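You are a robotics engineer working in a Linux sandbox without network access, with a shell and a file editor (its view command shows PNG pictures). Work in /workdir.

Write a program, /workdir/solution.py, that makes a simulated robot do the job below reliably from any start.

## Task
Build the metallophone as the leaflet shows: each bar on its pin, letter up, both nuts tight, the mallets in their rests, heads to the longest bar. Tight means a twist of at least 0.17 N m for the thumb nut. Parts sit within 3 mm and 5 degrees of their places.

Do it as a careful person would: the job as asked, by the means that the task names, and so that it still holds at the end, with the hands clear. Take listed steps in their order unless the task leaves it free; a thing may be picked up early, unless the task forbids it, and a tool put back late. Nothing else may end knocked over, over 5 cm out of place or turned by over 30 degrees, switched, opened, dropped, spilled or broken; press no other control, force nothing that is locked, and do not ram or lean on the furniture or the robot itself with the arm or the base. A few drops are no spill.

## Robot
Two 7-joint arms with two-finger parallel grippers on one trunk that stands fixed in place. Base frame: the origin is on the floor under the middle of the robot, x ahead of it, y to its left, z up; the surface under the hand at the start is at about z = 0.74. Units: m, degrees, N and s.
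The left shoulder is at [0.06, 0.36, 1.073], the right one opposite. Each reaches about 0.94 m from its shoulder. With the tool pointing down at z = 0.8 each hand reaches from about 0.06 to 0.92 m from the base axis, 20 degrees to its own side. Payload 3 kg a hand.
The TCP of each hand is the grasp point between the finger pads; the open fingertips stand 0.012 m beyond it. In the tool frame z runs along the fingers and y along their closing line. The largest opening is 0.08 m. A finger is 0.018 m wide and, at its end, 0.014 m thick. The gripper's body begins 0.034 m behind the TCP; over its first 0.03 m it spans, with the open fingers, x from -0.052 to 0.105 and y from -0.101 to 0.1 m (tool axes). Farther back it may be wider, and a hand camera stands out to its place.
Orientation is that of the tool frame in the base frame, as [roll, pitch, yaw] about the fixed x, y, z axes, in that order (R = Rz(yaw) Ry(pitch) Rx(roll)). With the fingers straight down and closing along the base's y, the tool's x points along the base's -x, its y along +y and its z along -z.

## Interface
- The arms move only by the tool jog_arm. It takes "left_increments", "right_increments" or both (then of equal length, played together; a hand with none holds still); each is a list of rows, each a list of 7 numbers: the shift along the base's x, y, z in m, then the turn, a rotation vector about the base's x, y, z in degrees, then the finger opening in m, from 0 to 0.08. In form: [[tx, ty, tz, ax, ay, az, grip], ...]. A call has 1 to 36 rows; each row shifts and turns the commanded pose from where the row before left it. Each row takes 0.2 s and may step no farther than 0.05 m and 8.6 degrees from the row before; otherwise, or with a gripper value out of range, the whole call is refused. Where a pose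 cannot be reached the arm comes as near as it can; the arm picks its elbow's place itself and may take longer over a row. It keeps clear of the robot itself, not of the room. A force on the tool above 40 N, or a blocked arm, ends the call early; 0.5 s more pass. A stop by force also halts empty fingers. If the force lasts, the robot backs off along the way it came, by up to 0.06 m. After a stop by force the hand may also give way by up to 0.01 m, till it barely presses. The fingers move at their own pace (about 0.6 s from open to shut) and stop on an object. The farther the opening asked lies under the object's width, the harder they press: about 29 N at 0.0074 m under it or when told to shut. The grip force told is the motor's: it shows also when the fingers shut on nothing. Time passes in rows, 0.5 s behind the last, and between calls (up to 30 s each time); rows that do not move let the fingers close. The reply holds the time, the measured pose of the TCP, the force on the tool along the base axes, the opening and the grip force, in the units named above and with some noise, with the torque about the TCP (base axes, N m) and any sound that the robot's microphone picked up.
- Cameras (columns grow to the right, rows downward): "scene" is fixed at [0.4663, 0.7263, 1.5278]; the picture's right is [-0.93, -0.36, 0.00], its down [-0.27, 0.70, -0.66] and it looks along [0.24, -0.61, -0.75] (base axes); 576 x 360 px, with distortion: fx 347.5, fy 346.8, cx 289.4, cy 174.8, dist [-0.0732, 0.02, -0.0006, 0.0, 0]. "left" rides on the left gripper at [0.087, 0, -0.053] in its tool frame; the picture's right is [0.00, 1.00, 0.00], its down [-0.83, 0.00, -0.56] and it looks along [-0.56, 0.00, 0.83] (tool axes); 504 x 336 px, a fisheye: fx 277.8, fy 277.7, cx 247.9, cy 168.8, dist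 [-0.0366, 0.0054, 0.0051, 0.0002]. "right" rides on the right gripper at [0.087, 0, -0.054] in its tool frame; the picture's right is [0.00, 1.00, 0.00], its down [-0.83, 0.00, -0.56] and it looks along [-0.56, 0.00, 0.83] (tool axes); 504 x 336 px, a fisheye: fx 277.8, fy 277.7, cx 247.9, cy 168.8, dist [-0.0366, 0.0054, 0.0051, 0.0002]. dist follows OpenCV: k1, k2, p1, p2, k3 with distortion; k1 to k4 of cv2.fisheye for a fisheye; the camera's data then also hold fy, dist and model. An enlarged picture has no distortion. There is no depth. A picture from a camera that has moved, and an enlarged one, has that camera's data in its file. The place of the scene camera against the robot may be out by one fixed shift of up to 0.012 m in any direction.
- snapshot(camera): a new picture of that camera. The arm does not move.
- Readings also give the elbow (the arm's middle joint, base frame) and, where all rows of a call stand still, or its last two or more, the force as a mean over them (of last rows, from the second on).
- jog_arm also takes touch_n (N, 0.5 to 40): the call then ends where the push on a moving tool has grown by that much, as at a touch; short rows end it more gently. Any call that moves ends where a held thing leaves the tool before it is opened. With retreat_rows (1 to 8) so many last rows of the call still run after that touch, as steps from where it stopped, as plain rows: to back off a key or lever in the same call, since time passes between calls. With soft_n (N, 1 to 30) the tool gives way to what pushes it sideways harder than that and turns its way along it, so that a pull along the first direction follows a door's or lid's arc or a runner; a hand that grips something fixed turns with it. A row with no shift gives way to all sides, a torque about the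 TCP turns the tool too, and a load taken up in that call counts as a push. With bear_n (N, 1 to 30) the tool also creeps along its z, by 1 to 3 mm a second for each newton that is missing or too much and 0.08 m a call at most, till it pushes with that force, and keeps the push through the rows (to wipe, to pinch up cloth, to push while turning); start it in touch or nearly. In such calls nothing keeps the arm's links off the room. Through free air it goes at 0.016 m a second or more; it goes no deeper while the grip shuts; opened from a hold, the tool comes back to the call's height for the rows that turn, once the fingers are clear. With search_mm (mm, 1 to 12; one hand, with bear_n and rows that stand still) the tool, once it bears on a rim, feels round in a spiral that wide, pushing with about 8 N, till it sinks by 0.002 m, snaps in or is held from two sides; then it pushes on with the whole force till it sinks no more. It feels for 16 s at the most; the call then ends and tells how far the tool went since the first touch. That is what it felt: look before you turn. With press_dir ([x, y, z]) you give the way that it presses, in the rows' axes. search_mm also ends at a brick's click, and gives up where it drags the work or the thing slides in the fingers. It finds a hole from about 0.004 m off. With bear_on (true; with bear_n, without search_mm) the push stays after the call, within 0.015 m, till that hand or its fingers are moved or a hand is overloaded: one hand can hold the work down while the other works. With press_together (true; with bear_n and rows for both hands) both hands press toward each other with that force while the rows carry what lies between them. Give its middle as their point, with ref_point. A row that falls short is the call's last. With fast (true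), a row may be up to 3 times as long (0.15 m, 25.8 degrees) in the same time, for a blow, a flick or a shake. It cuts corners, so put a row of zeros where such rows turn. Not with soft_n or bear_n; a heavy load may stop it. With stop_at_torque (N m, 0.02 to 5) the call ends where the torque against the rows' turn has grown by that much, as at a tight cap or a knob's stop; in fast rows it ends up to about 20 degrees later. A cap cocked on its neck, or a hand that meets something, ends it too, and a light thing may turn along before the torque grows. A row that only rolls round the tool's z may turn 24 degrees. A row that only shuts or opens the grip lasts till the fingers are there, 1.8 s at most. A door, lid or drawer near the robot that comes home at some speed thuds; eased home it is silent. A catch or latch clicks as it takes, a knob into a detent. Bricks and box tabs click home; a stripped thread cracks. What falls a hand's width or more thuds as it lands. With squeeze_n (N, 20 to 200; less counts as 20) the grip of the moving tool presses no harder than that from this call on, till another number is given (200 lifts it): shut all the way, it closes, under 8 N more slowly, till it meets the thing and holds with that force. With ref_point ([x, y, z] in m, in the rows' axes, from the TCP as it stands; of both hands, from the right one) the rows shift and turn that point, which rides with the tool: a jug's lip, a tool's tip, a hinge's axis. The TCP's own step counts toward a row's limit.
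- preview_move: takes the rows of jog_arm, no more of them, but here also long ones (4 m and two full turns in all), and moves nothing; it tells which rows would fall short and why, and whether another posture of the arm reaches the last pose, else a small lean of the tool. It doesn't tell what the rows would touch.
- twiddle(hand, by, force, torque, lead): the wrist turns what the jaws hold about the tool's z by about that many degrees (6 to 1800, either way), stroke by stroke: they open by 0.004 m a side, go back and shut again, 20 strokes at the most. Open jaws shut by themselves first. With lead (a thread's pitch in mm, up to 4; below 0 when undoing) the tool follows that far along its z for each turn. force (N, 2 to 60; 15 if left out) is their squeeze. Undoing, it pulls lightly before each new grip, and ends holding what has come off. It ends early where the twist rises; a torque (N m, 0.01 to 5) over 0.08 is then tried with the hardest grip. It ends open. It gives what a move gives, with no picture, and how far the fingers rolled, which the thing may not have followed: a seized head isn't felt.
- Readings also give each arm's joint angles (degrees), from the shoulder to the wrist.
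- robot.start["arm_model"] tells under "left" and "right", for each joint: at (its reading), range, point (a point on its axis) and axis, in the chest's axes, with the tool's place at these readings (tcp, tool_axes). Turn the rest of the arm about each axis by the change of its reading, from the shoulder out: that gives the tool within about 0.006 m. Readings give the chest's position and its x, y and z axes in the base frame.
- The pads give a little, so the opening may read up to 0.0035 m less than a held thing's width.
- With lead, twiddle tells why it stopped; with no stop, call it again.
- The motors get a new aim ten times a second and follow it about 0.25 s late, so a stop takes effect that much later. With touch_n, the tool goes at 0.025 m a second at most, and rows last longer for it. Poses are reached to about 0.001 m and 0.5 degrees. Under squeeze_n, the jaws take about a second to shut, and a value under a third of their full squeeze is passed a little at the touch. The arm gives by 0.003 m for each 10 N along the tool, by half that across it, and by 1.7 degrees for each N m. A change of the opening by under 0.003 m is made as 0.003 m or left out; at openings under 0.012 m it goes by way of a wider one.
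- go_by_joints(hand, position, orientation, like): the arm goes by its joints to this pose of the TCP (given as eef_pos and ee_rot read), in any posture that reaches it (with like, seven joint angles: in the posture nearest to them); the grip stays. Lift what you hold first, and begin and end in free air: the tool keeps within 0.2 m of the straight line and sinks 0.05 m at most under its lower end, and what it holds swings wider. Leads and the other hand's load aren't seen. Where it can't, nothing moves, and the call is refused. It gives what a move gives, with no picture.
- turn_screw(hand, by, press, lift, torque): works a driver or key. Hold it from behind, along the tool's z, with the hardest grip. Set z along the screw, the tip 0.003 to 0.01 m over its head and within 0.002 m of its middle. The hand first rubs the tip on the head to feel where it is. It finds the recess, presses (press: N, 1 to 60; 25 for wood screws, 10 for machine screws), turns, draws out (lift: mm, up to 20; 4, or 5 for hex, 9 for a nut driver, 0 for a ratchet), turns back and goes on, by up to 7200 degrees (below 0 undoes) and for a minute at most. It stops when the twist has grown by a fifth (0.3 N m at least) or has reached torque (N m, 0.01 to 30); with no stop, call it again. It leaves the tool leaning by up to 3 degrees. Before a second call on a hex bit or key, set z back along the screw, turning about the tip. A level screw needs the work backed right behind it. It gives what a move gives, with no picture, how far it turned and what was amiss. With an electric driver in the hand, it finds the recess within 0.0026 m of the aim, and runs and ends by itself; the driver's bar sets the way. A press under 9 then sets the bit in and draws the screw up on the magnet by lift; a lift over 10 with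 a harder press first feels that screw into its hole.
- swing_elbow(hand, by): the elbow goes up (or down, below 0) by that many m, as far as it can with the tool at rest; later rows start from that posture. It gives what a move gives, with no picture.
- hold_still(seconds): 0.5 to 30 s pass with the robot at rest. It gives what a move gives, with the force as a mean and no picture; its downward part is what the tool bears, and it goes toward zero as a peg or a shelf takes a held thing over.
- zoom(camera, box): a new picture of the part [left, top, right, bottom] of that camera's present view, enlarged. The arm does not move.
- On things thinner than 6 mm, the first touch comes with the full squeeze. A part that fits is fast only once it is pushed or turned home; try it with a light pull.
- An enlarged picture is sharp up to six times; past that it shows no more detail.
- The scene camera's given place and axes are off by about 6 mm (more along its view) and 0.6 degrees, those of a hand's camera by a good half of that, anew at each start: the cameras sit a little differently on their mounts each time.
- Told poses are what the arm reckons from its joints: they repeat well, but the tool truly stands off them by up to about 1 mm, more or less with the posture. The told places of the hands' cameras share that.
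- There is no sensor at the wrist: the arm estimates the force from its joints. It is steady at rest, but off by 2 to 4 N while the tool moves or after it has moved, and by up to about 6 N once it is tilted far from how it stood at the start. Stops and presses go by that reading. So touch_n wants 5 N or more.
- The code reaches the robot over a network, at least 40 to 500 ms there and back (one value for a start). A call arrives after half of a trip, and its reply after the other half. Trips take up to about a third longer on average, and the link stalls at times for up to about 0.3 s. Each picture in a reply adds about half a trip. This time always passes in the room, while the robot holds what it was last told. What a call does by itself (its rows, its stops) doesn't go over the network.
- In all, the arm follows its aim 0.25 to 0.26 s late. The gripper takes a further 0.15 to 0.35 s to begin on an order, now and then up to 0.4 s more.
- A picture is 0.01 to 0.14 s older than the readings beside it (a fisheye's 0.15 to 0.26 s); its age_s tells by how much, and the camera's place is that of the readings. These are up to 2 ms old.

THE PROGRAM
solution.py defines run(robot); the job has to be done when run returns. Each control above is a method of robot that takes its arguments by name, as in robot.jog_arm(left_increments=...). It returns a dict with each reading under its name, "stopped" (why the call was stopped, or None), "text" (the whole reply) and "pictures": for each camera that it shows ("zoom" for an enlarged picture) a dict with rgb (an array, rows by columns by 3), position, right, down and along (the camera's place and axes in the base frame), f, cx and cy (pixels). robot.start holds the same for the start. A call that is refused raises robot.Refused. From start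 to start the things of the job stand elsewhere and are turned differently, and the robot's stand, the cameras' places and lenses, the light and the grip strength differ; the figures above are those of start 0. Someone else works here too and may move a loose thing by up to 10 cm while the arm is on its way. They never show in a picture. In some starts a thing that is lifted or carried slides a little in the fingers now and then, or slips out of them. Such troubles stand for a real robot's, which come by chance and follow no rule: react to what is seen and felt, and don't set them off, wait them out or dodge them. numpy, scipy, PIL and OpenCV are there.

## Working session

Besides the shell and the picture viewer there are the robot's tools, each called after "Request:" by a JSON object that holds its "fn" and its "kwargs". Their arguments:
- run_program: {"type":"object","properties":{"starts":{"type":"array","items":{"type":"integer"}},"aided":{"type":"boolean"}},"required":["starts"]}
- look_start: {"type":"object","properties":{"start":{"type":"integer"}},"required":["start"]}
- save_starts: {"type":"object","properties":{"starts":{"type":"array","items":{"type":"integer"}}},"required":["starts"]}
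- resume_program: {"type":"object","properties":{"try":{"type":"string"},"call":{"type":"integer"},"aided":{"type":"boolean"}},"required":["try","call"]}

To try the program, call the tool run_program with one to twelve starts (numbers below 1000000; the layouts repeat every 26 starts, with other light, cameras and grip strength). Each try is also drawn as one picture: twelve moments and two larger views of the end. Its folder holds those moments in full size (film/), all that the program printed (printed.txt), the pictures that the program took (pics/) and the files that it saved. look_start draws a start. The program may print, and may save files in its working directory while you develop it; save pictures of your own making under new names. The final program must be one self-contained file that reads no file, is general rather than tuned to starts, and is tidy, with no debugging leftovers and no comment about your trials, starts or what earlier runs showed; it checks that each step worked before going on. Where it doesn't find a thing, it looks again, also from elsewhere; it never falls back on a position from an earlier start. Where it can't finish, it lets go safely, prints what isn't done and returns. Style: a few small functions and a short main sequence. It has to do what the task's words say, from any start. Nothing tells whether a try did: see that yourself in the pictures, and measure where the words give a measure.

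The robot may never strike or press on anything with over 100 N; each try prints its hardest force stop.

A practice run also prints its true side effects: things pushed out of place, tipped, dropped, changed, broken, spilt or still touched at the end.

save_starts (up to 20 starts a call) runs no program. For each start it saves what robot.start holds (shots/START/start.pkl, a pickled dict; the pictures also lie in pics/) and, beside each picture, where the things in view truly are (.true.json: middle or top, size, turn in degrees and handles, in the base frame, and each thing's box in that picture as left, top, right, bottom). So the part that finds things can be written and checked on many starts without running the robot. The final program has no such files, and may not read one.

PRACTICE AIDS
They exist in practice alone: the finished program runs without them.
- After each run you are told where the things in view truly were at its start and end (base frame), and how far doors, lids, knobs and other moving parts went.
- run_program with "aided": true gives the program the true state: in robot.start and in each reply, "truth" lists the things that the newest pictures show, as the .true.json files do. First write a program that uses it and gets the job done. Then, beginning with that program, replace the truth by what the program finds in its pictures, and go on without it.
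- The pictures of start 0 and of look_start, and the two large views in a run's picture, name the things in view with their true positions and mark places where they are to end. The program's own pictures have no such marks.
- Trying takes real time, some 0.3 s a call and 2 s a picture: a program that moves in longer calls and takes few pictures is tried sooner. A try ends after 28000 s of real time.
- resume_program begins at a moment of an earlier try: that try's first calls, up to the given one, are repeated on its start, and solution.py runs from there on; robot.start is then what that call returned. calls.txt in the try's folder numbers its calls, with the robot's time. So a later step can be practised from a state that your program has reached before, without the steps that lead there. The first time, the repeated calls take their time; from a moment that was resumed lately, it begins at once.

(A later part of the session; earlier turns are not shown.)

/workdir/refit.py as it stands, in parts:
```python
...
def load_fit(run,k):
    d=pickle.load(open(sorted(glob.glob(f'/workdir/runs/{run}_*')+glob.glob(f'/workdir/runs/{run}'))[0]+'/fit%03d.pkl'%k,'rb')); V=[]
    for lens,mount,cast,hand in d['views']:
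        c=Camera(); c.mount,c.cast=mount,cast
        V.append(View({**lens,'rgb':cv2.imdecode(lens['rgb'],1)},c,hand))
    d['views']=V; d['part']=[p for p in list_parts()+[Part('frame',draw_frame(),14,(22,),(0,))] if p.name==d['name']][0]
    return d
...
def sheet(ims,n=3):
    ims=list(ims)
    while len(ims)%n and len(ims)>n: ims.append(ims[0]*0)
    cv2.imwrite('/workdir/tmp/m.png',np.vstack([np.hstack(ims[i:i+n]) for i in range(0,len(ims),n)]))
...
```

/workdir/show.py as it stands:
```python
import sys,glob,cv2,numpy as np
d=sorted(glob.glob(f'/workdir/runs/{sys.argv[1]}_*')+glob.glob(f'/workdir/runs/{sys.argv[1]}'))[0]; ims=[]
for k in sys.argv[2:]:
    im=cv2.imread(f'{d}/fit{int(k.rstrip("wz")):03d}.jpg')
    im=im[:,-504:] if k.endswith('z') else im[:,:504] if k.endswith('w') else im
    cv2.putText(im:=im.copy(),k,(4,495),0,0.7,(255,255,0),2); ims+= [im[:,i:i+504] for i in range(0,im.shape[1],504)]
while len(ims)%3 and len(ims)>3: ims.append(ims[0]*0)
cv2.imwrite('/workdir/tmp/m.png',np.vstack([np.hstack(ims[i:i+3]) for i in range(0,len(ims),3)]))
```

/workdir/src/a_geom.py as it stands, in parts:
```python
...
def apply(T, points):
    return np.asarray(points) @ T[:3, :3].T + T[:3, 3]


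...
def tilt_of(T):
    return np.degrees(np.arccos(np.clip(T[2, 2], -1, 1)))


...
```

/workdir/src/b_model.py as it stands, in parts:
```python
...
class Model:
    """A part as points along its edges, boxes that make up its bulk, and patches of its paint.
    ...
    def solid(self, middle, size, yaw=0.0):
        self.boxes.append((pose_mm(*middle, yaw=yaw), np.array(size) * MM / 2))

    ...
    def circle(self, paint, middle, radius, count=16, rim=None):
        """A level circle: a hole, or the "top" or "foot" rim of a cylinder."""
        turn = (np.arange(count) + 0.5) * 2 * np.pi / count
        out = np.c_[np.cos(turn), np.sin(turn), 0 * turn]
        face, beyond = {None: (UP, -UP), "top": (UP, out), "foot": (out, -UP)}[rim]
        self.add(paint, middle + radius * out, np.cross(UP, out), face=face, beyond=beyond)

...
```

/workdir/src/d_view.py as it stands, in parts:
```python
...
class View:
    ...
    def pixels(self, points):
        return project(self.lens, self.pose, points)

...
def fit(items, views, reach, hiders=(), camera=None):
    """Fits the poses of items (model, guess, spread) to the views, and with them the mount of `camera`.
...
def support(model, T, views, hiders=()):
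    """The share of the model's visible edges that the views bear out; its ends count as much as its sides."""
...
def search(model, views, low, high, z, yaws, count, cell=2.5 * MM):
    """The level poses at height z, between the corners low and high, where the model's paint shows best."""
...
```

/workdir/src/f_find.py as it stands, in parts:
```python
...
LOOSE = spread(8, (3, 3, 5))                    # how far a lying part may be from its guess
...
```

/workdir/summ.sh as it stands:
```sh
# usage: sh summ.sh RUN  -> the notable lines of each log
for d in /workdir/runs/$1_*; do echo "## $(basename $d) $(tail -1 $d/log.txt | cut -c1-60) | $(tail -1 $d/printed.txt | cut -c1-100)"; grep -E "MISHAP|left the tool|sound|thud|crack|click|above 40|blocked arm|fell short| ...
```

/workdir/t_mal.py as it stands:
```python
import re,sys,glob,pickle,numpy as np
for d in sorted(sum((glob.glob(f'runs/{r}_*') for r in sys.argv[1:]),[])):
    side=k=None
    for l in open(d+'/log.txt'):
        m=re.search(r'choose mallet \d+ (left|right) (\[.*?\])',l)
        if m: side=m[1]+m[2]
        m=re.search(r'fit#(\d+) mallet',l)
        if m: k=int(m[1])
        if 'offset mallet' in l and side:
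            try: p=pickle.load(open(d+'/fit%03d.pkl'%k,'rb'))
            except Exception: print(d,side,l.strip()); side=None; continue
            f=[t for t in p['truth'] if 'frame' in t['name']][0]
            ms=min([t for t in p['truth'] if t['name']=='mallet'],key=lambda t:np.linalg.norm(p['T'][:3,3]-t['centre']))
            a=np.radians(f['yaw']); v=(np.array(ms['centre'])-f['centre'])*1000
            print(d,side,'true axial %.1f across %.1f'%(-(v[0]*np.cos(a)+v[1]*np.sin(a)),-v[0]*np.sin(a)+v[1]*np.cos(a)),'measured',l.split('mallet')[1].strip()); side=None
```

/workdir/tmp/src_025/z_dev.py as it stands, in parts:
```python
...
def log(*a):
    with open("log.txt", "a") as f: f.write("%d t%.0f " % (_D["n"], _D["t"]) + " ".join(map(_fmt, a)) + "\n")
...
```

Request:
{"fn": "run_program", "kwargs": {"starts": [12,16,1,2,6,8,23,24], "aided": true}}

```text
start 12: the program ran to its end; ended at 1966 s after 746 calls; force stops 0; side effects: none; picture: runs/031_start12/film.png
truly, at the start (base frame, m): metallophone frame middle [0.78, 0.125, 0.784], turned -92.0 degrees; pin rail middle [0.765, 0.488, 0.77], turned 0.0 degrees; keeper strip middle [0.775, -0.239, 0.759], turned 1.0 degrees; red tone bar middle [0.865, -0.126, 0.757], turned -89.0 degrees; orange tone bar middle [0.673, 0.435, 0.757], turned -90.0 degrees; yellow tone bar middle [0.858, 0.377, 0.757], turned -90.0 degrees; green tone bar middle [0.681, -0.187, 0.757], turned -89.0 degrees; teal tone bar middle [0.858, 0.435, 0.757], turned -90.0 degrees; blue tone bar middle [0.68, -0.129, 0.757], turned -89.0 degrees; purple tone bar middle [0.673, 0.377, 0.757], turned -90.0 degrees; white tone bar middle [0.866, -0.184, 0.757], turned -89.0 degrees; mallet middle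 [0.765, 0.533, 0.758], turned 180.0 degrees; mallet middle [0.775, -0.284, 0.758], turned -179.0 degrees; thumb nut middle [0.586, 0.532, 0.752], turned 166.0 degrees; thumb nut middle [0.618, -0.284, 0.751], turned -179.0 degrees; keeper tray middle [0.774, -0.204, 0.749], turned -89.0 degrees
truly, at the end (base frame, m): metallophone frame middle [0.68, 0.123, 0.784], turned -90.0 degrees; pin rail middle [0.752, 0.123, 0.79], turned -90.0 degrees; keeper strip middle [0.751, 0.124, 0.812], turned 90.0 degrees; red tone bar middle [0.71, 0.256, 0.791], turned -90.0 degrees; orange tone bar middle [0.713, 0.217, 0.791], turned -90.0 degrees; yellow tone bar middle [0.715, 0.18, 0.791], turned -90.0 degrees; green tone bar middle [0.717, 0.142, 0.791], turned -90.0 degrees; teal tone bar middle [0.718, 0.104, 0.791], turned -90.0 degrees; blue tone bar middle [0.721, 0.066, 0.791], turned -90.0 degrees; purple tone bar middle [0.723, 0.028, 0.791], turned -90.0 degrees; white tone bar middle [0.723, -0.01, 0.791], turned -90.0 degrees; mallet middle [0.616, 0.123, 0.768], turned -90.0 degrees; mallet middle [0.586, 0.123, 0.768], turned -90.0 degrees; thumb nut middle [0.751, 0.294, 0.823], turned 129.0 degrees; thumb nut middle [0.753, -0.046, 0.823], turned 149.0 degrees; pin rail tray middle [0.765, 0.453, 0.749], turned -90.0 degrees
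The metallophone is built.

start 16: the program ran to its end; ended at 1239 s after 674 calls; force stops 1, the hardest at 50 N; side effects: lead tray r was pushed out of place; picture: runs/031_start16/film.png
truly, at the start (base frame, m): metallophone frame middle [0.743, 0.086, 0.784], turned 180.0 degrees; pin rail middle [0.765, 0.488, 0.77], turned 0.0 degrees; keeper strip middle [0.764, -0.22, 0.759], turned 1.0 degrees; red tone bar middle [0.854, -0.108, 0.757], turned -89.0 degrees; orange tone bar middle [0.673, 0.435, 0.757], turned -90.0 degrees; yellow tone bar middle [0.858, 0.377, 0.757], turned -90.0 degrees; green tone bar middle [0.67, -0.169, 0.757], turned -89.0 degrees; teal tone bar middle [0.858, 0.435, 0.757], turned -90.0 degrees; blue tone bar middle [0.669, -0.111, 0.757], turned -89.0 degrees; purple tone bar middle [0.673, 0.377, 0.757], turned -90.0 degrees; white tone bar middle [0.855, -0.166, 0.757], turned -89.0 degrees; mallet middle [0.765, 0.533, 0.758], turned 180.0 degrees; mallet middle [0.765, -0.266, 0.758], turned -179.0 degrees; thumb nut middle [0.574, 0.528, 0.753], turned 180.0 degrees; thumb nut middle [0.583, -0.118, 0.752], turned 52.0 degrees; keeper tray middle [0.763, -0.185, 0.749], turned -89.0 degrees
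truly, at the end (base frame, m): metallophone frame middle [0.702, 0.115, 0.784], turned -99.0 degrees; pin rail middle [0.774, 0.102, 0.79], turned -99.0 degrees; keeper strip middle [0.773, 0.102, 0.812], turned 81.0 degrees; red tone bar middle [0.754, 0.239, 0.791], turned -99.0 degrees; orange tone bar middle [0.751, 0.202, 0.791], turned -99.0 degrees; yellow tone bar middle [0.746, 0.164, 0.791], turned -98.0 degrees; green tone bar middle [0.741, 0.128, 0.791], turned -99.0 degrees; teal tone bar middle [0.737, 0.09, 0.791], turned -100.0 degrees; blue tone bar middle [0.733, 0.053, 0.791], turned -101.0 degrees; purple tone bar middle [0.729, 0.015, 0.791], turned -101.0 degrees; white tone bar middle [0.724, -0.023, 0.791], turned -102.0 degrees; mallet middle [0.937, 0.543, 0.763], turned -151.0 degrees; mallet middle [0.763, -0.274, 0.758], turned -179.0 degrees; thumb nut middle [0.689, 0.44, 0.759], turned -159.0 degrees; thumb nut middle [0.582, -0.124, 0.752], turned 52.0 degrees; pin rail tray middle [0.894, 0.44, 0.767], turned -69.0 degrees
Not done: the thumb nut isn't in its place. Not in place: thumb nut, thumb nut, mallet, mallet

start 1: the program ran to its end; ended at 1858 s after 674 calls; force stops 0; side effects: none; picture: runs/031_start1/film.png
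truly, at the start (base frame, m): metallophone frame middle [0.74, -0.007, 0.784], turned 175.0 degrees; pin rail middle [0.765, 0.338, 0.77], turned 0.0 degrees; keeper strip middle [0.755, -0.363, 0.759], turned 0.0 degrees; red tone bar middle [0.847, -0.252, 0.757], turned -90.0 degrees; orange tone bar middle [0.672, 0.285, 0.757], turned -90.0 degrees; yellow tone bar middle [0.857, 0.227, 0.757], turned -90.0 degrees; green tone bar middle [0.662, -0.31, 0.757], turned -90.0 degrees; teal tone bar middle [0.857, 0.285, 0.757], turned -90.0 degrees; blue tone bar middle [0.662, -0.252, 0.757], turned -90.0 degrees; purple tone bar middle [0.672, 0.227, 0.757], turned -90.0 degrees; white tone bar middle [0.847, -0.31, 0.757], turned -90.0 degrees; mallet middle [0.765, 0.384, 0.758], turned 180.0 degrees; mallet middle [0.755, -0.409, 0.758], turned -180.0 degrees; thumb nut middle [0.608, 0.381, 0.751], turned -180.0 degrees; thumb nut middle [0.598, -0.407, 0.751], turned -180.0 degrees; keeper tray middle [0.755, -0.328, 0.749], turned -90.0 degrees
truly, at the end (base frame, m): metallophone frame middle [0.679, -0.012, 0.784], turned -90.0 degrees; pin rail middle [0.751, -0.012, 0.79], turned -90.0 degrees; keeper strip middle [0.751, -0.012, 0.812], turned 90.0 degrees; red tone bar middle [0.711, 0.122, 0.791], turned -90.0 degrees; orange tone bar middle [0.713, 0.084, 0.791], turned -91.0 degrees; yellow tone bar middle [0.715, 0.045, 0.791], turned -91.0 degrees; green tone bar middle [0.716, 0.007, 0.791], turned -91.0 degrees; teal tone bar middle [0.718, -0.031, 0.791], turned -91.0 degrees; blue tone bar middle [0.719, -0.067, 0.791], turned -91.0 degrees; purple tone bar middle [0.72, -0.107, 0.791], turned -91.0 degrees; white tone bar middle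 [0.72, -0.145, 0.791], turned -91.0 degrees; mallet middle [0.615, -0.01, 0.768], turned -90.0 degrees; mallet middle [0.585, -0.011, 0.768], turned -90.0 degrees; thumb nut middle [0.752, 0.158, 0.823], turned 150.0 degrees; thumb nut middle [0.75, -0.182, 0.823], turned 147.0 degrees; keeper tray middle [0.755, -0.328, 0.749], turned -90.0 degrees
The metallophone is built.

start 2: the program ran to its end; ended at 1707 s after 714 calls; force stops 0; side effects: none; picture: runs/031_start2/film.png
truly, at the start (base frame, m): metallophone frame middle [0.758, 0.021, 0.784], turned -167.0 degrees; pin rail middle [0.765, 0.388, 0.77], turned 0.0 degrees; keeper strip middle [0.76, -0.328, 0.759], turned 1.0 degrees; red tone bar middle [0.851, -0.216, 0.757], turned -89.0 degrees; orange tone bar middle [0.672, 0.335, 0.757], turned -90.0 degrees; yellow tone bar middle [0.857, 0.277, 0.757], turned -90.0 degrees; green tone bar middle [0.667, -0.277, 0.757], turned -89.0 degrees; teal tone bar middle [0.857, 0.335, 0.757], turned -90.0 degrees; blue tone bar middle [0.665, -0.219, 0.757], turned -89.0 degrees; purple tone bar middle [0.672, 0.277, 0.757], turned -90.0 degrees; white tone bar middle [0.852, -0.274, 0.757], turned -89.0 degrees; mallet middle [0.765, 0.434, 0.758], turned 180.0 degrees; mallet middle [0.761, -0.374, 0.758], turned -179.0 degrees; thumb nut middle [0.608, 0.431, 0.751], turned -180.0 degrees; thumb nut middle [0.604, -0.374, 0.751], turned -179.0 degrees; pin rail tray middle [0.765, 0.353, 0.749], turned -90.0 degrees
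truly, at the end (base frame, m): metallophone frame middle [0.679, 0.031, 0.784], turned -89.0 degrees; pin rail middle [0.751, 0.031, 0.79], turned 91.0 degrees; keeper strip middle [0.751, 0.031, 0.812], turned 91.0 degrees; red tone bar middle [0.708, 0.164, 0.791], turned -89.0 degrees; orange tone bar middle [0.711, 0.126, 0.791], turned -89.0 degrees; yellow tone bar middle [0.713, 0.088, 0.791], turned -89.0 degrees; green tone bar middle [0.715, 0.049, 0.791], turned -89.0 degrees; teal tone bar middle [0.717, 0.012, 0.791], turned -90.0 degrees; blue tone bar middle [0.719, -0.026, 0.791], turned -89.0 degrees; purple tone bar middle [0.722, -0.063, 0.791], turned -89.0 degrees; white tone bar middle [0.723, -0.102, 0.791], turned -89.0 degrees; mallet middle [0.615, 0.03, 0.768], turned -90.0 degrees; mallet middle [0.585, 0.03, 0.768], turned -89.0 degrees; thumb nut middle [0.749, 0.202, 0.823], turned 153.0 degrees; thumb nut middle [0.753, -0.138, 0.823], turned 152.0 degrees; pin rail tray middle [0.765, 0.353, 0.749], turned -90.0 degrees
The metallophone is built.

start 6: the program ran to its end; ended at 1621 s after 659 calls; force stops 0; side effects: none; picture: runs/031_start6/film.png
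truly, at the start (base frame, m): metallophone frame middle [0.769, -0.058, 0.784], turned -174.0 degrees; pin rail middle [0.765, 0.338, 0.77], turned 0.0 degrees; keeper strip middle [0.753, -0.367, 0.759], turned -1.0 degrees; red tone bar middle [0.847, -0.258, 0.757], turned -91.0 degrees; orange tone bar middle [0.673, 0.285, 0.757], turned -90.0 degrees; yellow tone bar middle [0.858, 0.227, 0.757], turned -90.0 degrees; green tone bar middle [0.661, -0.313, 0.757], turned -91.0 degrees; teal tone bar middle [0.858, 0.285, 0.757], turned -90.0 degrees; blue tone bar middle [0.662, -0.255, 0.757], turned -91.0 degrees; purple tone bar middle [0.673, 0.227, 0.757], turned -90.0 degrees; white tone bar middle [0.846, -0.316, 0.757], turned -91.0 degrees; mallet middle [0.765, 0.383, 0.758], turned 180.0 degrees; mallet middle [0.752, -0.413, 0.758], turned 179.0 degrees; thumb nut middle [0.608, 0.381, 0.751], turned 180.0 degrees; thumb nut middle [0.595, -0.408, 0.751], turned 179.0 degrees; keeper tray middle [0.753, -0.332, 0.749], turned -91.0 degrees
truly, at the end (base frame, m): metallophone frame middle [0.679, -0.013, 0.784], turned -90.0 degrees; pin rail middle [0.751, -0.013, 0.79], turned -91.0 degrees; keeper strip middle [0.751, -0.013, 0.812], turned 89.0 degrees; red tone bar middle [0.711, 0.121, 0.791], turned -90.0 degrees; orange tone bar middle [0.713, 0.083, 0.791], turned -91.0 degrees; yellow tone bar middle [0.715, 0.045, 0.791], turned -91.0 degrees; green tone bar middle [0.716, 0.008, 0.791], turned -91.0 degrees; teal tone bar middle [0.717, -0.032, 0.791], turned -91.0 degrees; blue tone bar middle [0.719, -0.069, 0.791], turned -92.0 degrees; purple tone bar middle [0.72, -0.108, 0.791], turned -91.0 degrees; white tone bar middle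 [0.721, -0.146, 0.791], turned -91.0 degrees; mallet middle [0.615, -0.012, 0.768], turned -90.0 degrees; mallet middle [0.585, -0.011, 0.768], turned -90.0 degrees; thumb nut middle [0.752, 0.157, 0.823], turned 150.0 degrees; thumb nut middle [0.75, -0.183, 0.823], turned 133.0 degrees; keeper tray middle [0.753, -0.332, 0.749], turned -91.0 degrees
The metallophone is built.

start 8: the program ran to its end; ended at 1736 s after 657 calls; force stops 0; side effects: none; picture: runs/031_start8/film.png
truly, at the start (base frame, m): metallophone frame middle [0.77, 0.011, 0.784], turned 172.0 degrees; pin rail middle [0.765, 0.438, 0.77], turned 0.0 degrees; keeper strip middle [0.765, -0.278, 0.759], turned 0.0 degrees; red tone bar middle [0.857, -0.167, 0.757], turned -90.0 degrees; orange tone bar middle [0.672, 0.385, 0.757], turned -90.0 degrees; yellow tone bar middle [0.857, 0.327, 0.757], turned -90.0 degrees; green tone bar middle [0.672, -0.225, 0.757], turned -90.0 degrees; teal tone bar middle [0.857, 0.385, 0.757], turned -90.0 degrees; blue tone bar middle [0.672, -0.167, 0.757], turned -90.0 degrees; purple tone bar middle [0.672, 0.327, 0.757], turned -90.0 degrees; white tone bar middle [0.857, -0.225, 0.757], turned -90.0 degrees; mallet middle [0.765, 0.484, 0.758], turned 180.0 degrees; mallet middle [0.765, -0.324, 0.758], turned -180.0 degrees; thumb nut middle [0.608, 0.481, 0.751], turned -180.0 degrees; thumb nut middle [0.608, -0.321, 0.751], turned -180.0 degrees; pin rail tray middle [0.765, 0.403, 0.749], turned -90.0 degrees
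truly, at the end (base frame, m): metallophone frame middle [0.68, 0.08, 0.784], turned -90.0 degrees; pin rail middle [0.753, 0.08, 0.79], turned -89.0 degrees; keeper strip middle [0.753, 0.08, 0.812], turned 90.0 degrees; red tone bar middle [0.71, 0.213, 0.791], turned -90.0 degrees; orange tone bar middle [0.713, 0.174, 0.791], turned -90.0 degrees; yellow tone bar middle [0.715, 0.137, 0.791], turned -90.0 degrees; green tone bar middle [0.717, 0.099, 0.791], turned -91.0 degrees; teal tone bar middle [0.719, 0.061, 0.791], turned -90.0 degrees; blue tone bar middle [0.722, 0.024, 0.791], turned -90.0 degrees; purple tone bar middle [0.723, -0.015, 0.791], turned -90.0 degrees; white tone bar middle [0.725, -0.053, 0.791], turned -89.0 degrees; mallet middle [0.615, 0.079, 0.768], turned -90.0 degrees; mallet middle [0.586, 0.079, 0.768], turned -90.0 degrees; thumb nut middle [0.751, 0.25, 0.823], turned 151.0 degrees; thumb nut middle [0.753, -0.09, 0.823], turned 151.0 degrees; pin rail tray middle [0.765, 0.403, 0.749], turned -90.0 degrees
The metallophone is built.

start 23: the program ran to its end; ended at 1878 s after 753 calls; force stops 0; side effects: none; picture: runs/031_start23/film.png
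truly, at the start (base frame, m): metallophone frame middle [0.766, 0.012, 0.784], turned -8.0 degrees; pin rail middle [0.765, 0.388, 0.77], turned 0.0 degrees; keeper strip middle [0.753, -0.329, 0.759], turned -6.0 degrees; red tone bar middle [0.856, -0.228, 0.757], turned -96.0 degrees; orange tone bar middle [0.673, 0.335, 0.757], turned -90.0 degrees; yellow tone bar middle [0.858, 0.277, 0.757], turned -90.0 degrees; green tone bar middle [0.666, -0.268, 0.757], turned -96.0 degrees; teal tone bar middle [0.858, 0.335, 0.757], turned -90.0 degrees; blue tone bar middle [0.672, -0.21, 0.757], turned -96.0 degrees; purple tone bar middle [0.673, 0.277, 0.757], turned -90.0 degrees; white tone bar middle [0.85, -0.286, 0.757], turned -96.0 degrees; mallet middle [0.765, 0.433, 0.758], turned 180.0 degrees; mallet middle [0.748, -0.375, 0.758], turned 174.0 degrees; thumb nut middle [0.608, 0.431, 0.751], turned 180.0 degrees; thumb nut middle [0.592, -0.357, 0.751], turned 174.0 degrees; keeper tray middle [0.756, -0.295, 0.749], turned -96.0 degrees
truly, at the end (base frame, m): metallophone frame middle [0.68, 0.033, 0.784], turned -90.0 degrees; pin rail middle [0.752, 0.033, 0.79], turned 90.0 degrees; keeper strip middle [0.752, 0.033, 0.812], turned 90.0 degrees; red tone bar middle [0.712, 0.168, 0.791], turned -91.0 degrees; orange tone bar middle [0.714, 0.13, 0.791], turned -91.0 degrees; yellow tone bar middle [0.716, 0.09, 0.791], turned -90.0 degrees; green tone bar middle [0.717, 0.053, 0.791], turned -90.0 degrees; teal tone bar middle [0.72, 0.014, 0.791], turned -90.0 degrees; blue tone bar middle [0.722, -0.023, 0.791], turned -90.0 degrees; purple tone bar middle [0.723, -0.061, 0.791], turned -90.0 degrees; white tone bar middle [0.724, -0.1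, 0.791], turned -90.0 degrees; mallet middle [0.616, 0.033, 0.768], turned -89.0 degrees; mallet middle [0.586, 0.033, 0.768], turned -90.0 degrees; thumb nut middle [0.751, 0.203, 0.823], turned 148.0 degrees; thumb nut middle [0.752, -0.137, 0.823], turned 144.0 degrees; pin rail tray middle [0.765, 0.353, 0.749], turned -90.0 degrees
The metallophone is built.

start 24: the program ran to its end; ended at 1778 s after 682 calls; force stops 0; side effects: none; picture: runs/031_start24/film.png
truly, at the start (base frame, m): metallophone frame middle [0.774, -0.041, 0.784], turned -180.0 degrees; pin rail middle [0.765, 0.388, 0.77], turned 0.0 degrees; keeper strip middle [0.748, -0.338, 0.759], turned 1.0 degrees; red tone bar middle [0.839, -0.225, 0.757], turned -89.0 degrees; orange tone bar middle [0.672, 0.335, 0.757], turned -90.0 degrees; yellow tone bar middle [0.857, 0.277, 0.757], turned -90.0 degrees; green tone bar middle [0.655, -0.286, 0.757], turned -89.0 degrees; teal tone bar middle [0.857, 0.335, 0.757], turned -90.0 degrees; blue tone bar middle [0.654, -0.228, 0.757], turned -89.0 degrees; purple tone bar middle [0.672, 0.277, 0.757], turned -90.0 degrees; white tone bar middle [0.84, -0.283, 0.757], turned -89.0 degrees; mallet middle [0.765, 0.434, 0.758], turned 180.0 degrees; mallet middle [0.749, -0.383, 0.758], turned -179.0 degrees; thumb nut middle [0.608, 0.431, 0.751], turned -180.0 degrees; thumb nut middle [0.592, -0.383, 0.751], turned -179.0 degrees; keeper tray middle [0.748, -0.303, 0.749], turned -89.0 degrees
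truly, at the end (base frame, m): metallophone frame middle [0.68, 0.025, 0.784], turned -90.0 degrees; pin rail middle [0.752, 0.026, 0.79], turned 90.0 degrees; keeper strip middle [0.752, 0.025, 0.812], turned 90.0 degrees; red tone bar middle [0.711, 0.157, 0.791], turned -89.0 degrees; orange tone bar middle [0.713, 0.12, 0.791], turned -90.0 degrees; yellow tone bar middle [0.715, 0.082, 0.791], turned -89.0 degrees; green tone bar middle [0.717, 0.046, 0.791], turned -90.0 degrees; teal tone bar middle [0.719, 0.006, 0.791], turned -89.0 degrees; blue tone bar middle [0.721, -0.032, 0.791], turned -91.0 degrees; purple tone bar middle [0.723, -0.07, 0.791], turned -90.0 degrees; white tone bar middle [0.723, -0.107, 0.791], turned -90.0 degrees; mallet middle [0.615, 0.024, 0.768], turned -90.0 degrees; mallet middle [0.586, 0.023, 0.768], turned -90.0 degrees; thumb nut middle [0.751, 0.195, 0.823], turned 18.0 degrees; thumb nut middle [0.753, -0.145, 0.823], turned 148.0 degrees; pin rail tray middle [0.765, 0.353, 0.749], turned -90.0 degrees
The metallophone is built.
```

```bash
cd /workdir; sh summ.sh 031 8; python3 t_mal.py 031; awk '/===== thumb nut/{f=1} f' runs/031_start16/log.txt | cut -c1-250 | head -50
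```

```text
## 031_start1 674 t1858 END real 2656 | The metallophone is built.
## 031_start12 746 t1965 END real 2712 | The metallophone is built.
## 031_start16 674 t1238 END real 2310 | Not done: the thumb nut isn't in its place. Not in place: thumb nut, thumb nut, mallet, mallet
432 t826 STOP jog_arm stopped in row 5 (right hand): the held thing left the tool; the commanded pose is now the measured one
432 t826 MISHAP keeper strip the hand didn't get there
539 t1029 STOP jog_arm stopped in row 9 (left hand): the held thing left the tool; the commanded pose is now the measured one
539 t1029 MISHAP thumb nut the hand didn't get there
558 t1058 MISHAP thumb nut the hand didn't get there
585 t1098 MISHAP thumb nut it has moved in the fingers
599 t1123 MISHAP thumb nut it isn't where it was
608 t1133 MISHAP thumb nut it lies otherwise than it seemed
## 031_start2 714 t1707 END real 2679 | The metallophone is built.
369 t742 MISHAP white bar it has moved in the fingers
## 031_start23 753 t1878 END real 2739 | The metallophone is built.
71 t185 STOP jog_arm stopped in row 9 (left hand): the held thing left the tool; the commanded pose is now the measured one
71 t185 MISHAP frame it isn't in the fingers
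411 t883 MISHAP white bar it won't go onto its seat
545 t1203 STOP jog_arm stopped in row 5 (left hand): the held thing left the tool; the commanded pose is now the measured one
545 t1203 MISHAP thumb nut the hand didn't get there
## 031_start24 682 t1777 END real 2623 | The metallophone is built.
70 t185 MISHAP frame it isn't in the fingers
## 031_start6 659 t1621 END real 2508 | The metallophone is built.
## 031_start8 657 t1736 END real 2526 | The metallophone is built.
runs/031_start1 left[10.0 0.0 2.0|0.0 0.0 0.0] true axial 2.0 across -64.0 measured (1.53 -0.35 -0.71 -0.02 0.28 0.45)
runs/031_start1 right[10.0 0.0 2.0|0.0 0.0 180.0] true axial 1.0 across -94.0 measured (0.86 -1.19 -0.82 -0.03 0.18 0.08)
runs/031_start12 left[10.0 0.0 8.5|0.0 0.0 0.0] true axial 0.0 across -64.0 measured (-0.24 -0.78 -0.16 -0.02 -0.15 -0.09)
runs/031_start12 right[-10.0 0.0 2.0|0.0 0.0 180.0] true axial 3.0 across -93.0 measured (2.97 -0.72 -1.08 0 0.19 0.26)
runs/031_start12 left[30.0 0.0 2.0|0.0 0.0 0.0] true axial 0.0 across -94.0 measured (0.4 0.29 0.26 -0.03 -0.27 0.13)
runs/031_start2 left[10.0 0.0 2.0|0.0 0.0 0.0] true axial 0.1 across -64.0 measured (-0.2 -0.06 -0.29 -0.01 -0.01 -0.34)
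runs/031_start2 right[10.0 0.0 8.5|0.0 0.0 180.0] true axial 0.6 across -94.0 measured (0.1 -0.72 -0.89 -0.02 -0.17 0.24)
runs/031_start23 left[10.0 0.0 2.0|0.0 0.0 0.0] true axial 0.0 across -64.0 measured (-0.22 -0.61 -0.49 0 -0.35 0.79)
runs/031_start23 right[30.0 0.0 8.5|0.0 0.0 180.0] true axial 0.0 across -94.0 measured (0.93 0.78 0.4 -0.01 0.01 0.15)
runs/031_start24 left[10.0 0.0 8.5|0.0 0.0 0.0] true axial -1.0 across -65.0 measured (-0.36 0.08 -0.05 0.01 0.02 -0.32)
runs/031_start24 right[30.0 0.0 9.7|0.0 12.0 180.0] true axial -2.0 across -94.0 measured (-0.7 -0.51 -0.31 0.01 0.26 -0.74)
runs/031_start6 left[10.0 0.0 8.5|0.0 0.0 0.0] true axial 1.0 across -64.0 measured (0.28 -0.86 -0.32 -0.02 -0.07 0.36)
runs/031_start6 right[10.0 0.0 2.0|0.0 0.0 180.0] true axial 2.0 across -94.0 measured (1.35 -0.18 -0.45 0.01 -0.02 0.14)
runs/031_start8 left[10.0 0.0 8.5|0.0 0.0 0.0] true axial -1.0 across -65.0 measured (0.06 0.12 -0.21 -0.01 -0.15 -0.11)
runs/031_start8 right[10.0 0.0 2.0|0.0 0.0 180.0] true axial -1.0 across -94.0 measured (-0.08 -0.41 -0.28 -0.02 -0.33 -0.35)
524 t990 ===== thumb nut
524 t990 CHECKPOINT 524
524 t990 choose thumb nut 1 left [0.0 0.0 15.2|0.0 0.0 90.0] [752.0 305.6 815.2|-0.0 0.0 0.3] [21.7 55.0 9.4 58.6 -8.5 67.0 -59.3]
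528 t1009   fit#145 thumb nut 0.81 [574.2 526.1 745.9|-0.3 -0.3 -0.0] d (0.6 -2.3 3 -0.5 -0 -0) err (0.2 -1.8 -0.6) tilt 0
533 t1015   fit#146 thumb nut 0.81 [574.3 526.5 746.4|-0.1 -0.4 -0.0] d (0 0.4 0.5 0.2 -0.1 -0) err (0.2 -1.5 -0.1) tilt 0
536 t1024 gripped 0.0244 [-0.4 -0.3 -15.0|-0.0 -0.5 -89.9] (0.4 0.3 -0.2 0.1 0.1 -0.1) (0.8 -0.6 0.4)
539 t1029 STOP jog_arm stopped in row 9 (left hand): the held thing left the tool; the commanded pose is now the measured one
539 t1029 MISHAP thumb nut the hand didn't get there
543 t1034 recognise thumb nut 1.14 [687.1 441.6 747.0|-4.1 -1.9 0.1] err (1.8 -2.9 -5.5) tilt 10
543 t1034 choose thumb nut 1 left [0.0 0.0 15.2|0.0 0.0 90.0] [752.0 305.6 815.2|-0.0 0.0 0.3] [-23.0 8.2 -2.6 119.1 0.4 52.6 -115.9]
547 t1039   fit#147 thumb nut 0.77 [685.8 438.8 748.2|-15.0 -6.0 -0.4] d (-1.2 -2.9 1 -10.9 -4 -1.2) err (0.2 -4.5 -4.5) tilt 10
552 t1045   fit#148 thumb nut 0.79 [685.6 443.8 752.9|-9.7 -5.2 -0.6] d (0.2 3.6 5.8 5.3 0.8 -0) err (0.1 -0.1 0.3) tilt 10
555 t1053 gripped 0.0228 [0.3 -0.4 -15.2|0.1 -0.2 -89.8] (-0.2 0.3 -0 0.2 0.1 -0.2) (1.5 1.3 -0.2)
558 t1058 STOP jog_arm stopped in row 5 (left hand): the force on the tool passed its limit at 50 N (the readings are from after the stop); the commanded pose is now the measured one
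558 t1058 TEXT jog_arm stops so far: 1, the hardest at 50 N
558 t1058 MISHAP thumb nut the hand didn't get there
559 t1059 TEXT jog_arm stops so far: 1, the hardest at 50 N
560 t1061 TEXT jog_arm stops so far: 1, the hardest at 50 N
561 t1062 TEXT jog_arm stops so far: 1, the hardest at 50 N
562 t1065 STOP jog_arm stopped in row 8 (left hand): the force on the tool changed by as much as was asked; the c
562 t1065 TEXT jog_arm stops so far: 1, the hardest at 50 N
563 t1066 TEXT jog_arm stops so far: 1, the hardest at 50 N
564 t1068 TEXT jog_arm stops so far: 1, the hardest at 50 N
565 t1070 TEXT jog_arm stops so far: 1, the hardest at 50 N
566 t1072 TEXT jog_arm stops so far: 1, the hardest at 50 N
568 t1072 recognise thumb nut 1.15 [685.0 445.8 746.9|-2.7 -0.0 0.0] err (-0 -1.9 -5.6) tilt 10
568 t1072 choose thumb nut 3 left [0.0 0.0 15.2|0.0 0.0 -90.0] [752.0 305.6 815.2|-0.0 0.0 0.3] [-17.6 20.9 3.3 100.9 -1.4 58.3 -103.9]
569 t1079 TEXT jog_arm stops so far: 1, the hardest at 50 N
570 t1080 TEXT jog_arm stops so far: 1, the hardest at 50 N
572 t1080   fit#149 thumb nut 0.55 [684.3 451.7 747.1|-4.5 -0.6 0.0] d (-0.7 5.9 0.5 -1.8 -0.6 -0) err (-0.8 4.3 -5.4) tilt 10
573 t1083 TEXT jog_arm stops so far: 1, the hardest at 50 N
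574 t1084 TEXT jog_arm stops so far: 1, the hardest at 50 N
575 t1086 TEXT jog_arm stops so far: 1, the hardest at 50 N
577 t1086   fit#150 thumb nut 0.69 [684.8 449.1 750.1|-7.9 -1.9 0.2] d (0.6 -2.9 2.8 -3.4 -1.3 -0) err (-0.4 2 -2.4) tilt 10
578 t1090 TEXT jog_arm stops so far: 1, the hardest at 50 N
579 t1092 TEXT jog_arm stops so far: 1, the hardest at 50 N
580 t1093 TEXT jog_arm stops so far: 1, the hardest at 50 N
580 t1093 gripped 0.0228 [0.2 0.2 -15.6|0.2 -0.1 90.2] (-0.3 -0.1 0.4 -0.1 -0.2 -0.2) (0.2 1.9 -2.7)
581 t1094 TEXT jog_arm stops so far: 1, the hardest at 50 N
582 t1096 TEXT jog_arm stops so far: 1, the hardest at 50 N
583 t1098 TEXT jog_arm stops so far: 1, the hardest at 50 N
585 t1098   fit#151 thumb nut 0.43 [745.4 303.2 851.3|-1.2 4.8 0.6] d (-3.1 0.2 -0.2 -1 4.7 0) err (-2 1.4 -1.2) tilt 14
585 t1098 MISHAP thumb nut it has moved in the fingers
586 t1100 TEXT jog_arm stops so far: 1, the hardest at 50 N
587 t1103 TEXT jog_arm stops so far: 1, the hardest at 50 N
588 t1104 TEXT jog_arm stops so far: 1, the hardest at 50 N
589 t1107 TEXT jog_arm stops so far: 1, the hardest at 50 N
590 t1109 TEXT jog_arm stops so far: 1, the hardest at 50 N
591 t1111 TEXT jog_arm stops so far: 1, the hardest at 50 N
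592 t1112 TEXT jog_arm stops so far: 1, the hardest at 50 N
```

View /workdir/runs/031_start16/film.png

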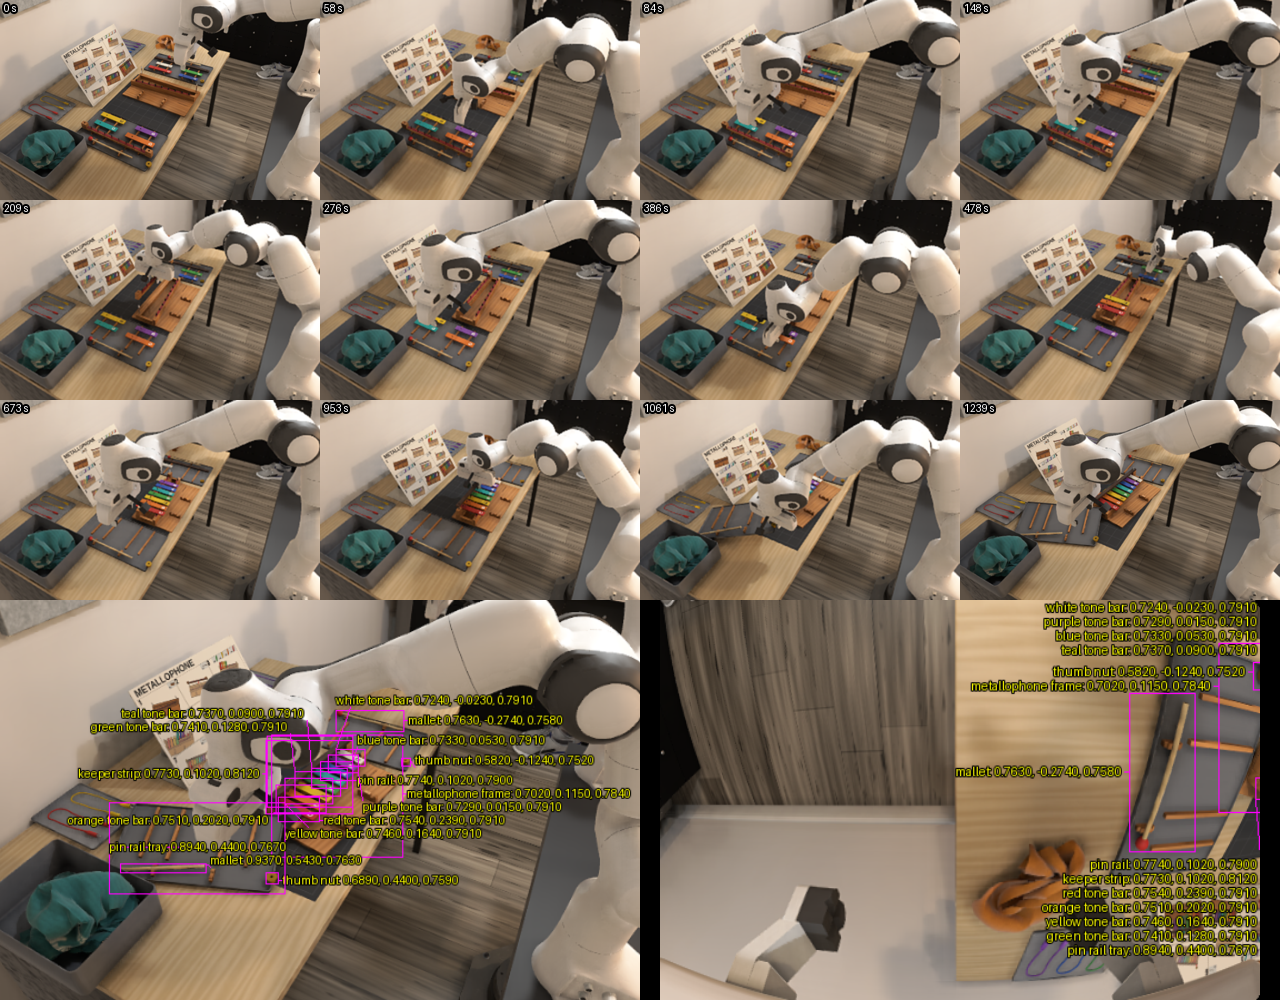

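```bash
cd /workdir && python3 show.py 031_start16 145z 146 148 149z
```

```text
(no output)
```

View /workdir/tmp/m.png

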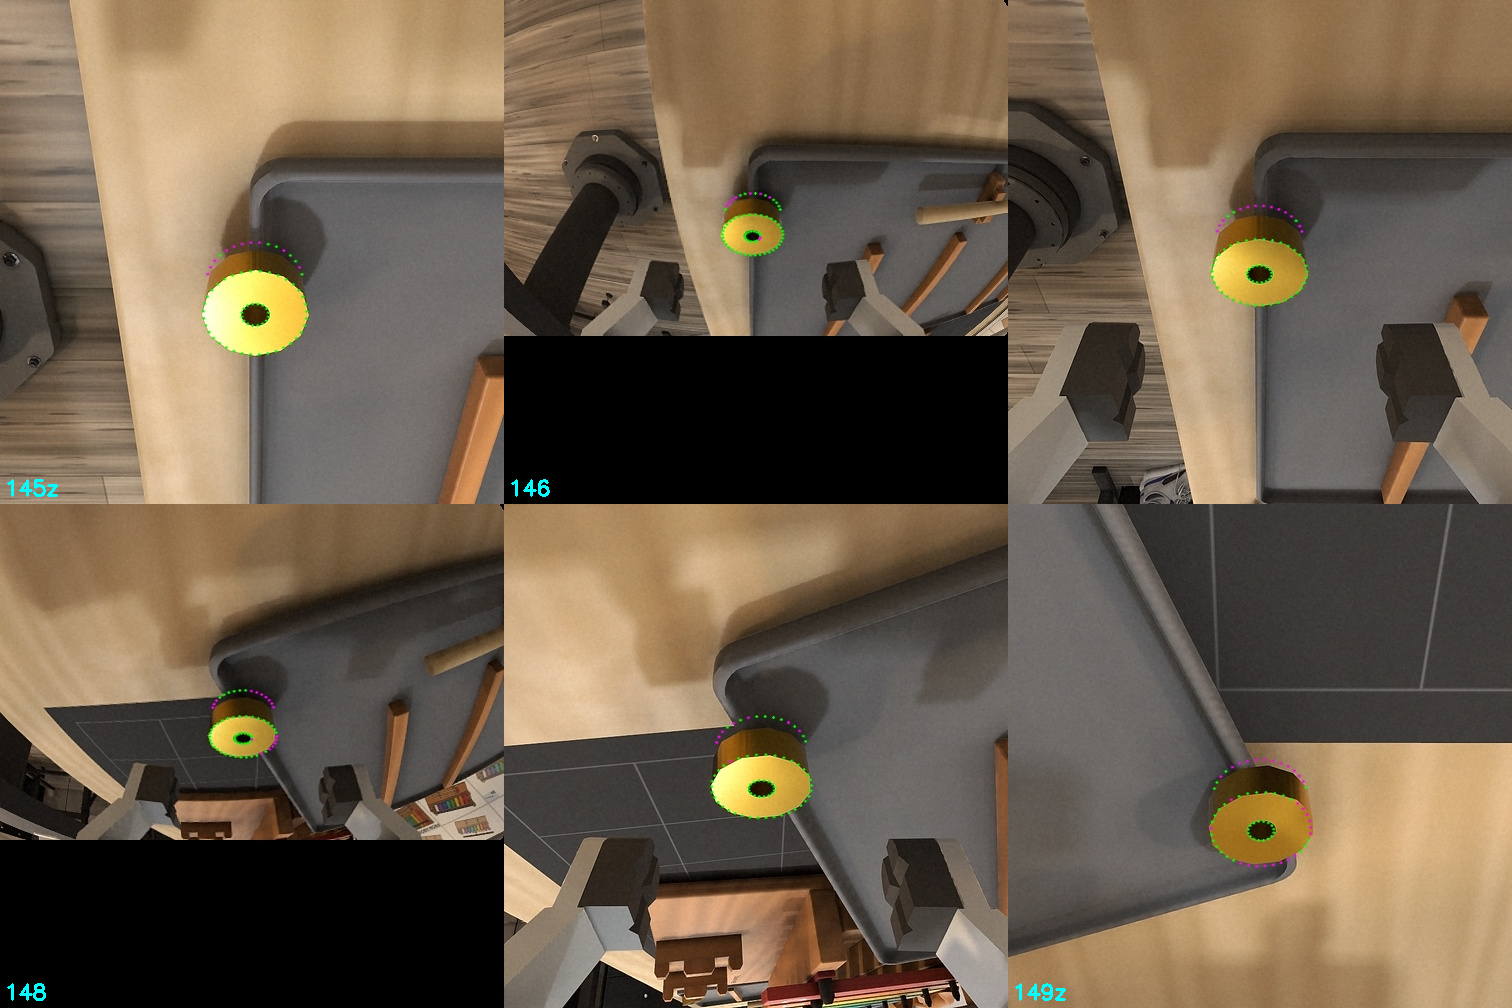

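```bash
cd /workdir && grep -h "thumb nut 0" runs/031_start12/log.txt | head -3 | cut -c1-150;  grep -h "thumb nut 0" runs/031_start8/log.txt | head -2 | cut -c1-150; cat > tmp/x.py <<'EOF'
from refit import *
import re
def first(run,n=1):
    ks=[int(re.search(r'fit#(\d+)',l)[1]) for l in open(f'/workdir/runs/{run}/log.txt') if re.search(r'fit#\d+ thumb nut',l)]
    return ks[n]
ims=[]
for run,k in (('031_start16',146),('031_start16',148),('031_start16',150),('031_start12',first('031_start12')),('031_start8',first('031_start8')),('027_start5',first('027_start5'))):
    d=load_fit(run,k); v=d['views'][-1]; c=v.pixels(d['T'][:3,3]+(0,0,.006)).astype(int)
    im=np.pad(v.lens['rgb'][...,::-1],((90,90),(90,90),(0,0)))[c[1]:c[1]+180,c[0]:c[0]+180]
    im=(255*(im/255.)**.6).astype(np.uint8)
    ims.append(cv2.resize(im,(504,504),interpolation=cv2.INTER_CUBIC))
sheet(ims)
EOF
python3 - < tmp/x.py
```

```text
504 t1158   fit#141 thumb nut 0.76 [583.8 531.0 744.2|-0.9 11.0 0.3] d (-1.6 -1.5 0.9 -1 10.8 0.4) err (-1 -0.9 -1.4) tilt 7
509 t1166   fit#142 thumb nut 0.81 [584.3 532.2 745.7|0.2 8.8 0.3] d (0.2 1.2 1.6 1.2 -2.2 0) err (-0.7 0.2 0.1) tilt 7
517 t1182   fit#143 thumb nut 0.79 [752.2 293.8 852.0|-0.1 0.1 0.2] d (0 0 -0.1 0 -0 0) err (-0.8 -0.2 -0.5) tilt 1
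461 t1055   fit#133 thumb nut 0.83 [608.0 479.7 744.1|-0.4 -0.2 0.0] d (0.5 -0.6 0.2 -0.4 -0.1 0) err (-0 -1.2 -0.4) tilt 0
466 t1063   fit#134 thumb nut 0.84 [607.9 480.5 745.1|0.4 -0.4 0.0] d (-0.1 0.8 1 0.8 -0.2 0) err (-0.1 -0.5 0.6) tilt 0
```

View /workdir/tmp/m.png

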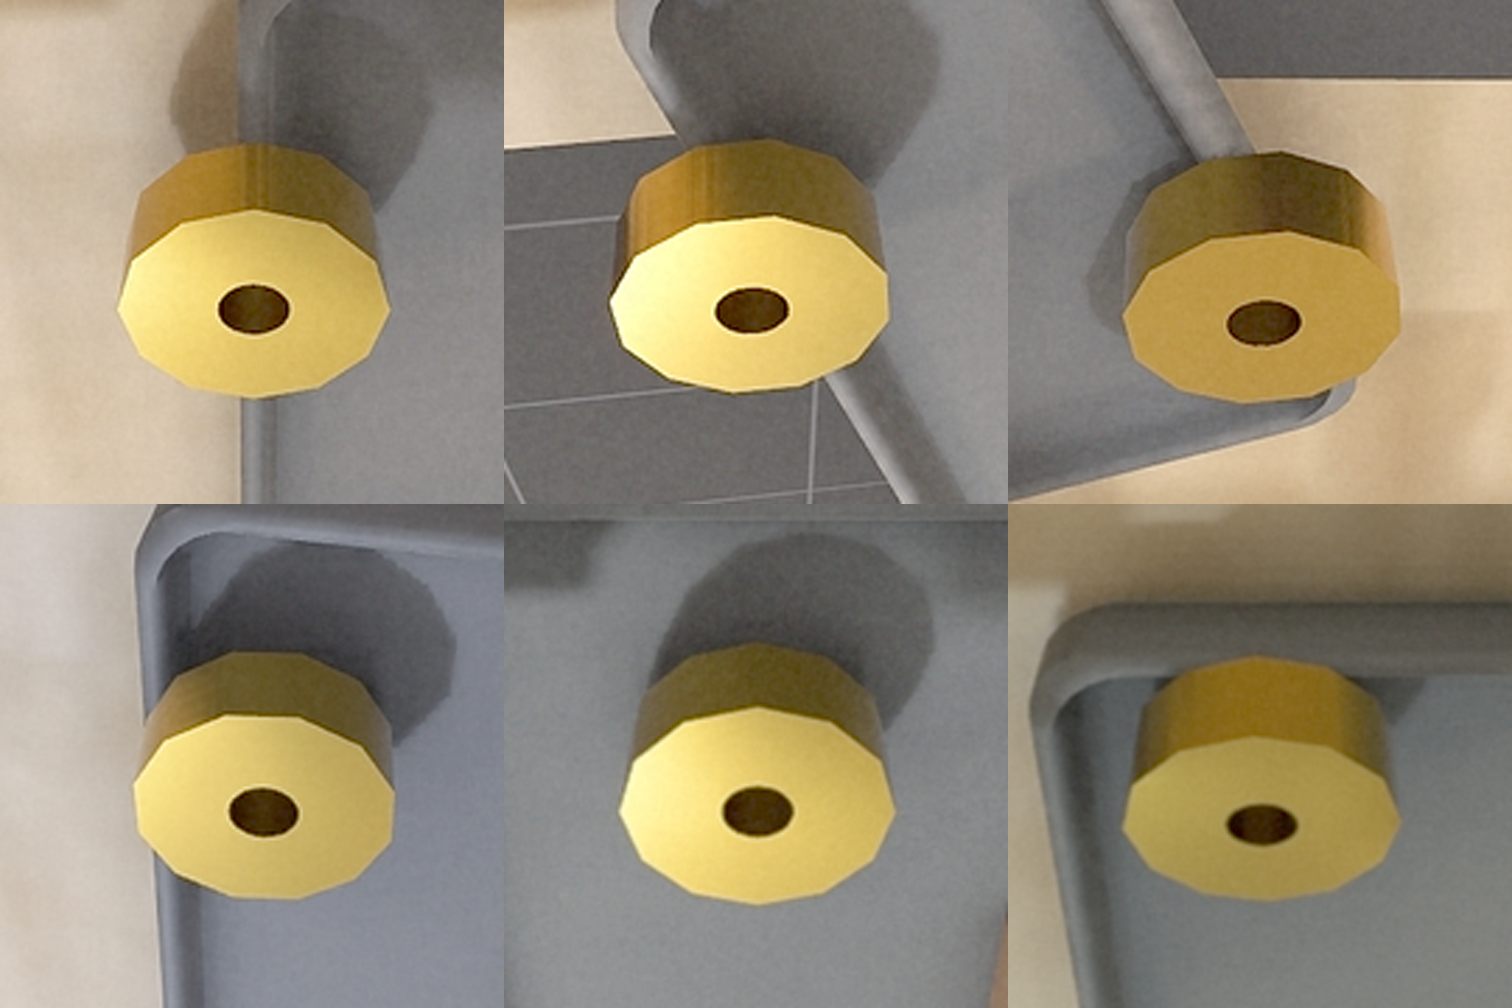

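```bash
cd /workdir && cat > tmp/x.py <<'EOF'
from refit import *
import re
def nut(foot):
    m = Model()
    m.circle("brass", (0, 0, 13), 12.3, 36, "top")
    m.circle("brass", (0, 0, foot), 12.3, 36, "foot")
    m.circle("hole", (0, 0, 13), 3.2)
    m.solid((0, 0, 6.5+foot/2), (17, 17, 13-foot))
    return m
S=[]
for run in ('031_start1','031_start8','031_start23','031_start6','031_start2'):
    ks=[int(re.search(r'fit#(\d+)',l)[1]) for l in open(f'/workdir/runs/{run}/log.txt') if re.search(r'fit#\d+ thumb nut',l)]
    S+=[load_fit(run,k) for k in ks]
print(len(S))
for foot in (0,2,2.5,3,3.5,4):
    m=nut(foot); R=[]
    for d in S:
        T=fit([(m,d['T'],LOOSE)],d['views'],2,d['hiders'])[0]
        t=min([t for t in d['truth'] if 'nut' in t['name']],key=lambda t:np.linalg.norm(T[:3,3]-t['centre']))
        R.append([support(m,T,d['views'],d['hiders']),*((apply(T,(0,0,.0065))-t['centre'])*1000),tilt_of(T)-t['tilt']])
    print(foot,np.mean(R,0).round(2),np.std(R,0).round(2))
EOF
python3 - < tmp/x.py
```

```text
84
0 [ 0.81 -0.15  0.22  0.33  0.42] [0.04 0.53 1.13 0.87 0.35]
2 [ 0.81 -0.14  0.55 -0.33  0.69] [0.04 0.57 2.14 1.11 0.48]
2.5 [ 0.88 -0.14  0.68 -1.    1.03] [0.06 0.57 2.97 1.29 0.46]
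3 [ 0.94 -0.14  0.57 -0.77  0.9 ] [0.05 0.55 2.47 1.09 0.4 ]
3.5 [ 0.95 -0.15  0.3  -0.16  0.56] [0.04 0.54 1.56 0.96 0.33]
4 [ 0.95 -0.16  0.06  0.54  0.35] [0.04 0.55 0.89 0.9  0.3 ]
```

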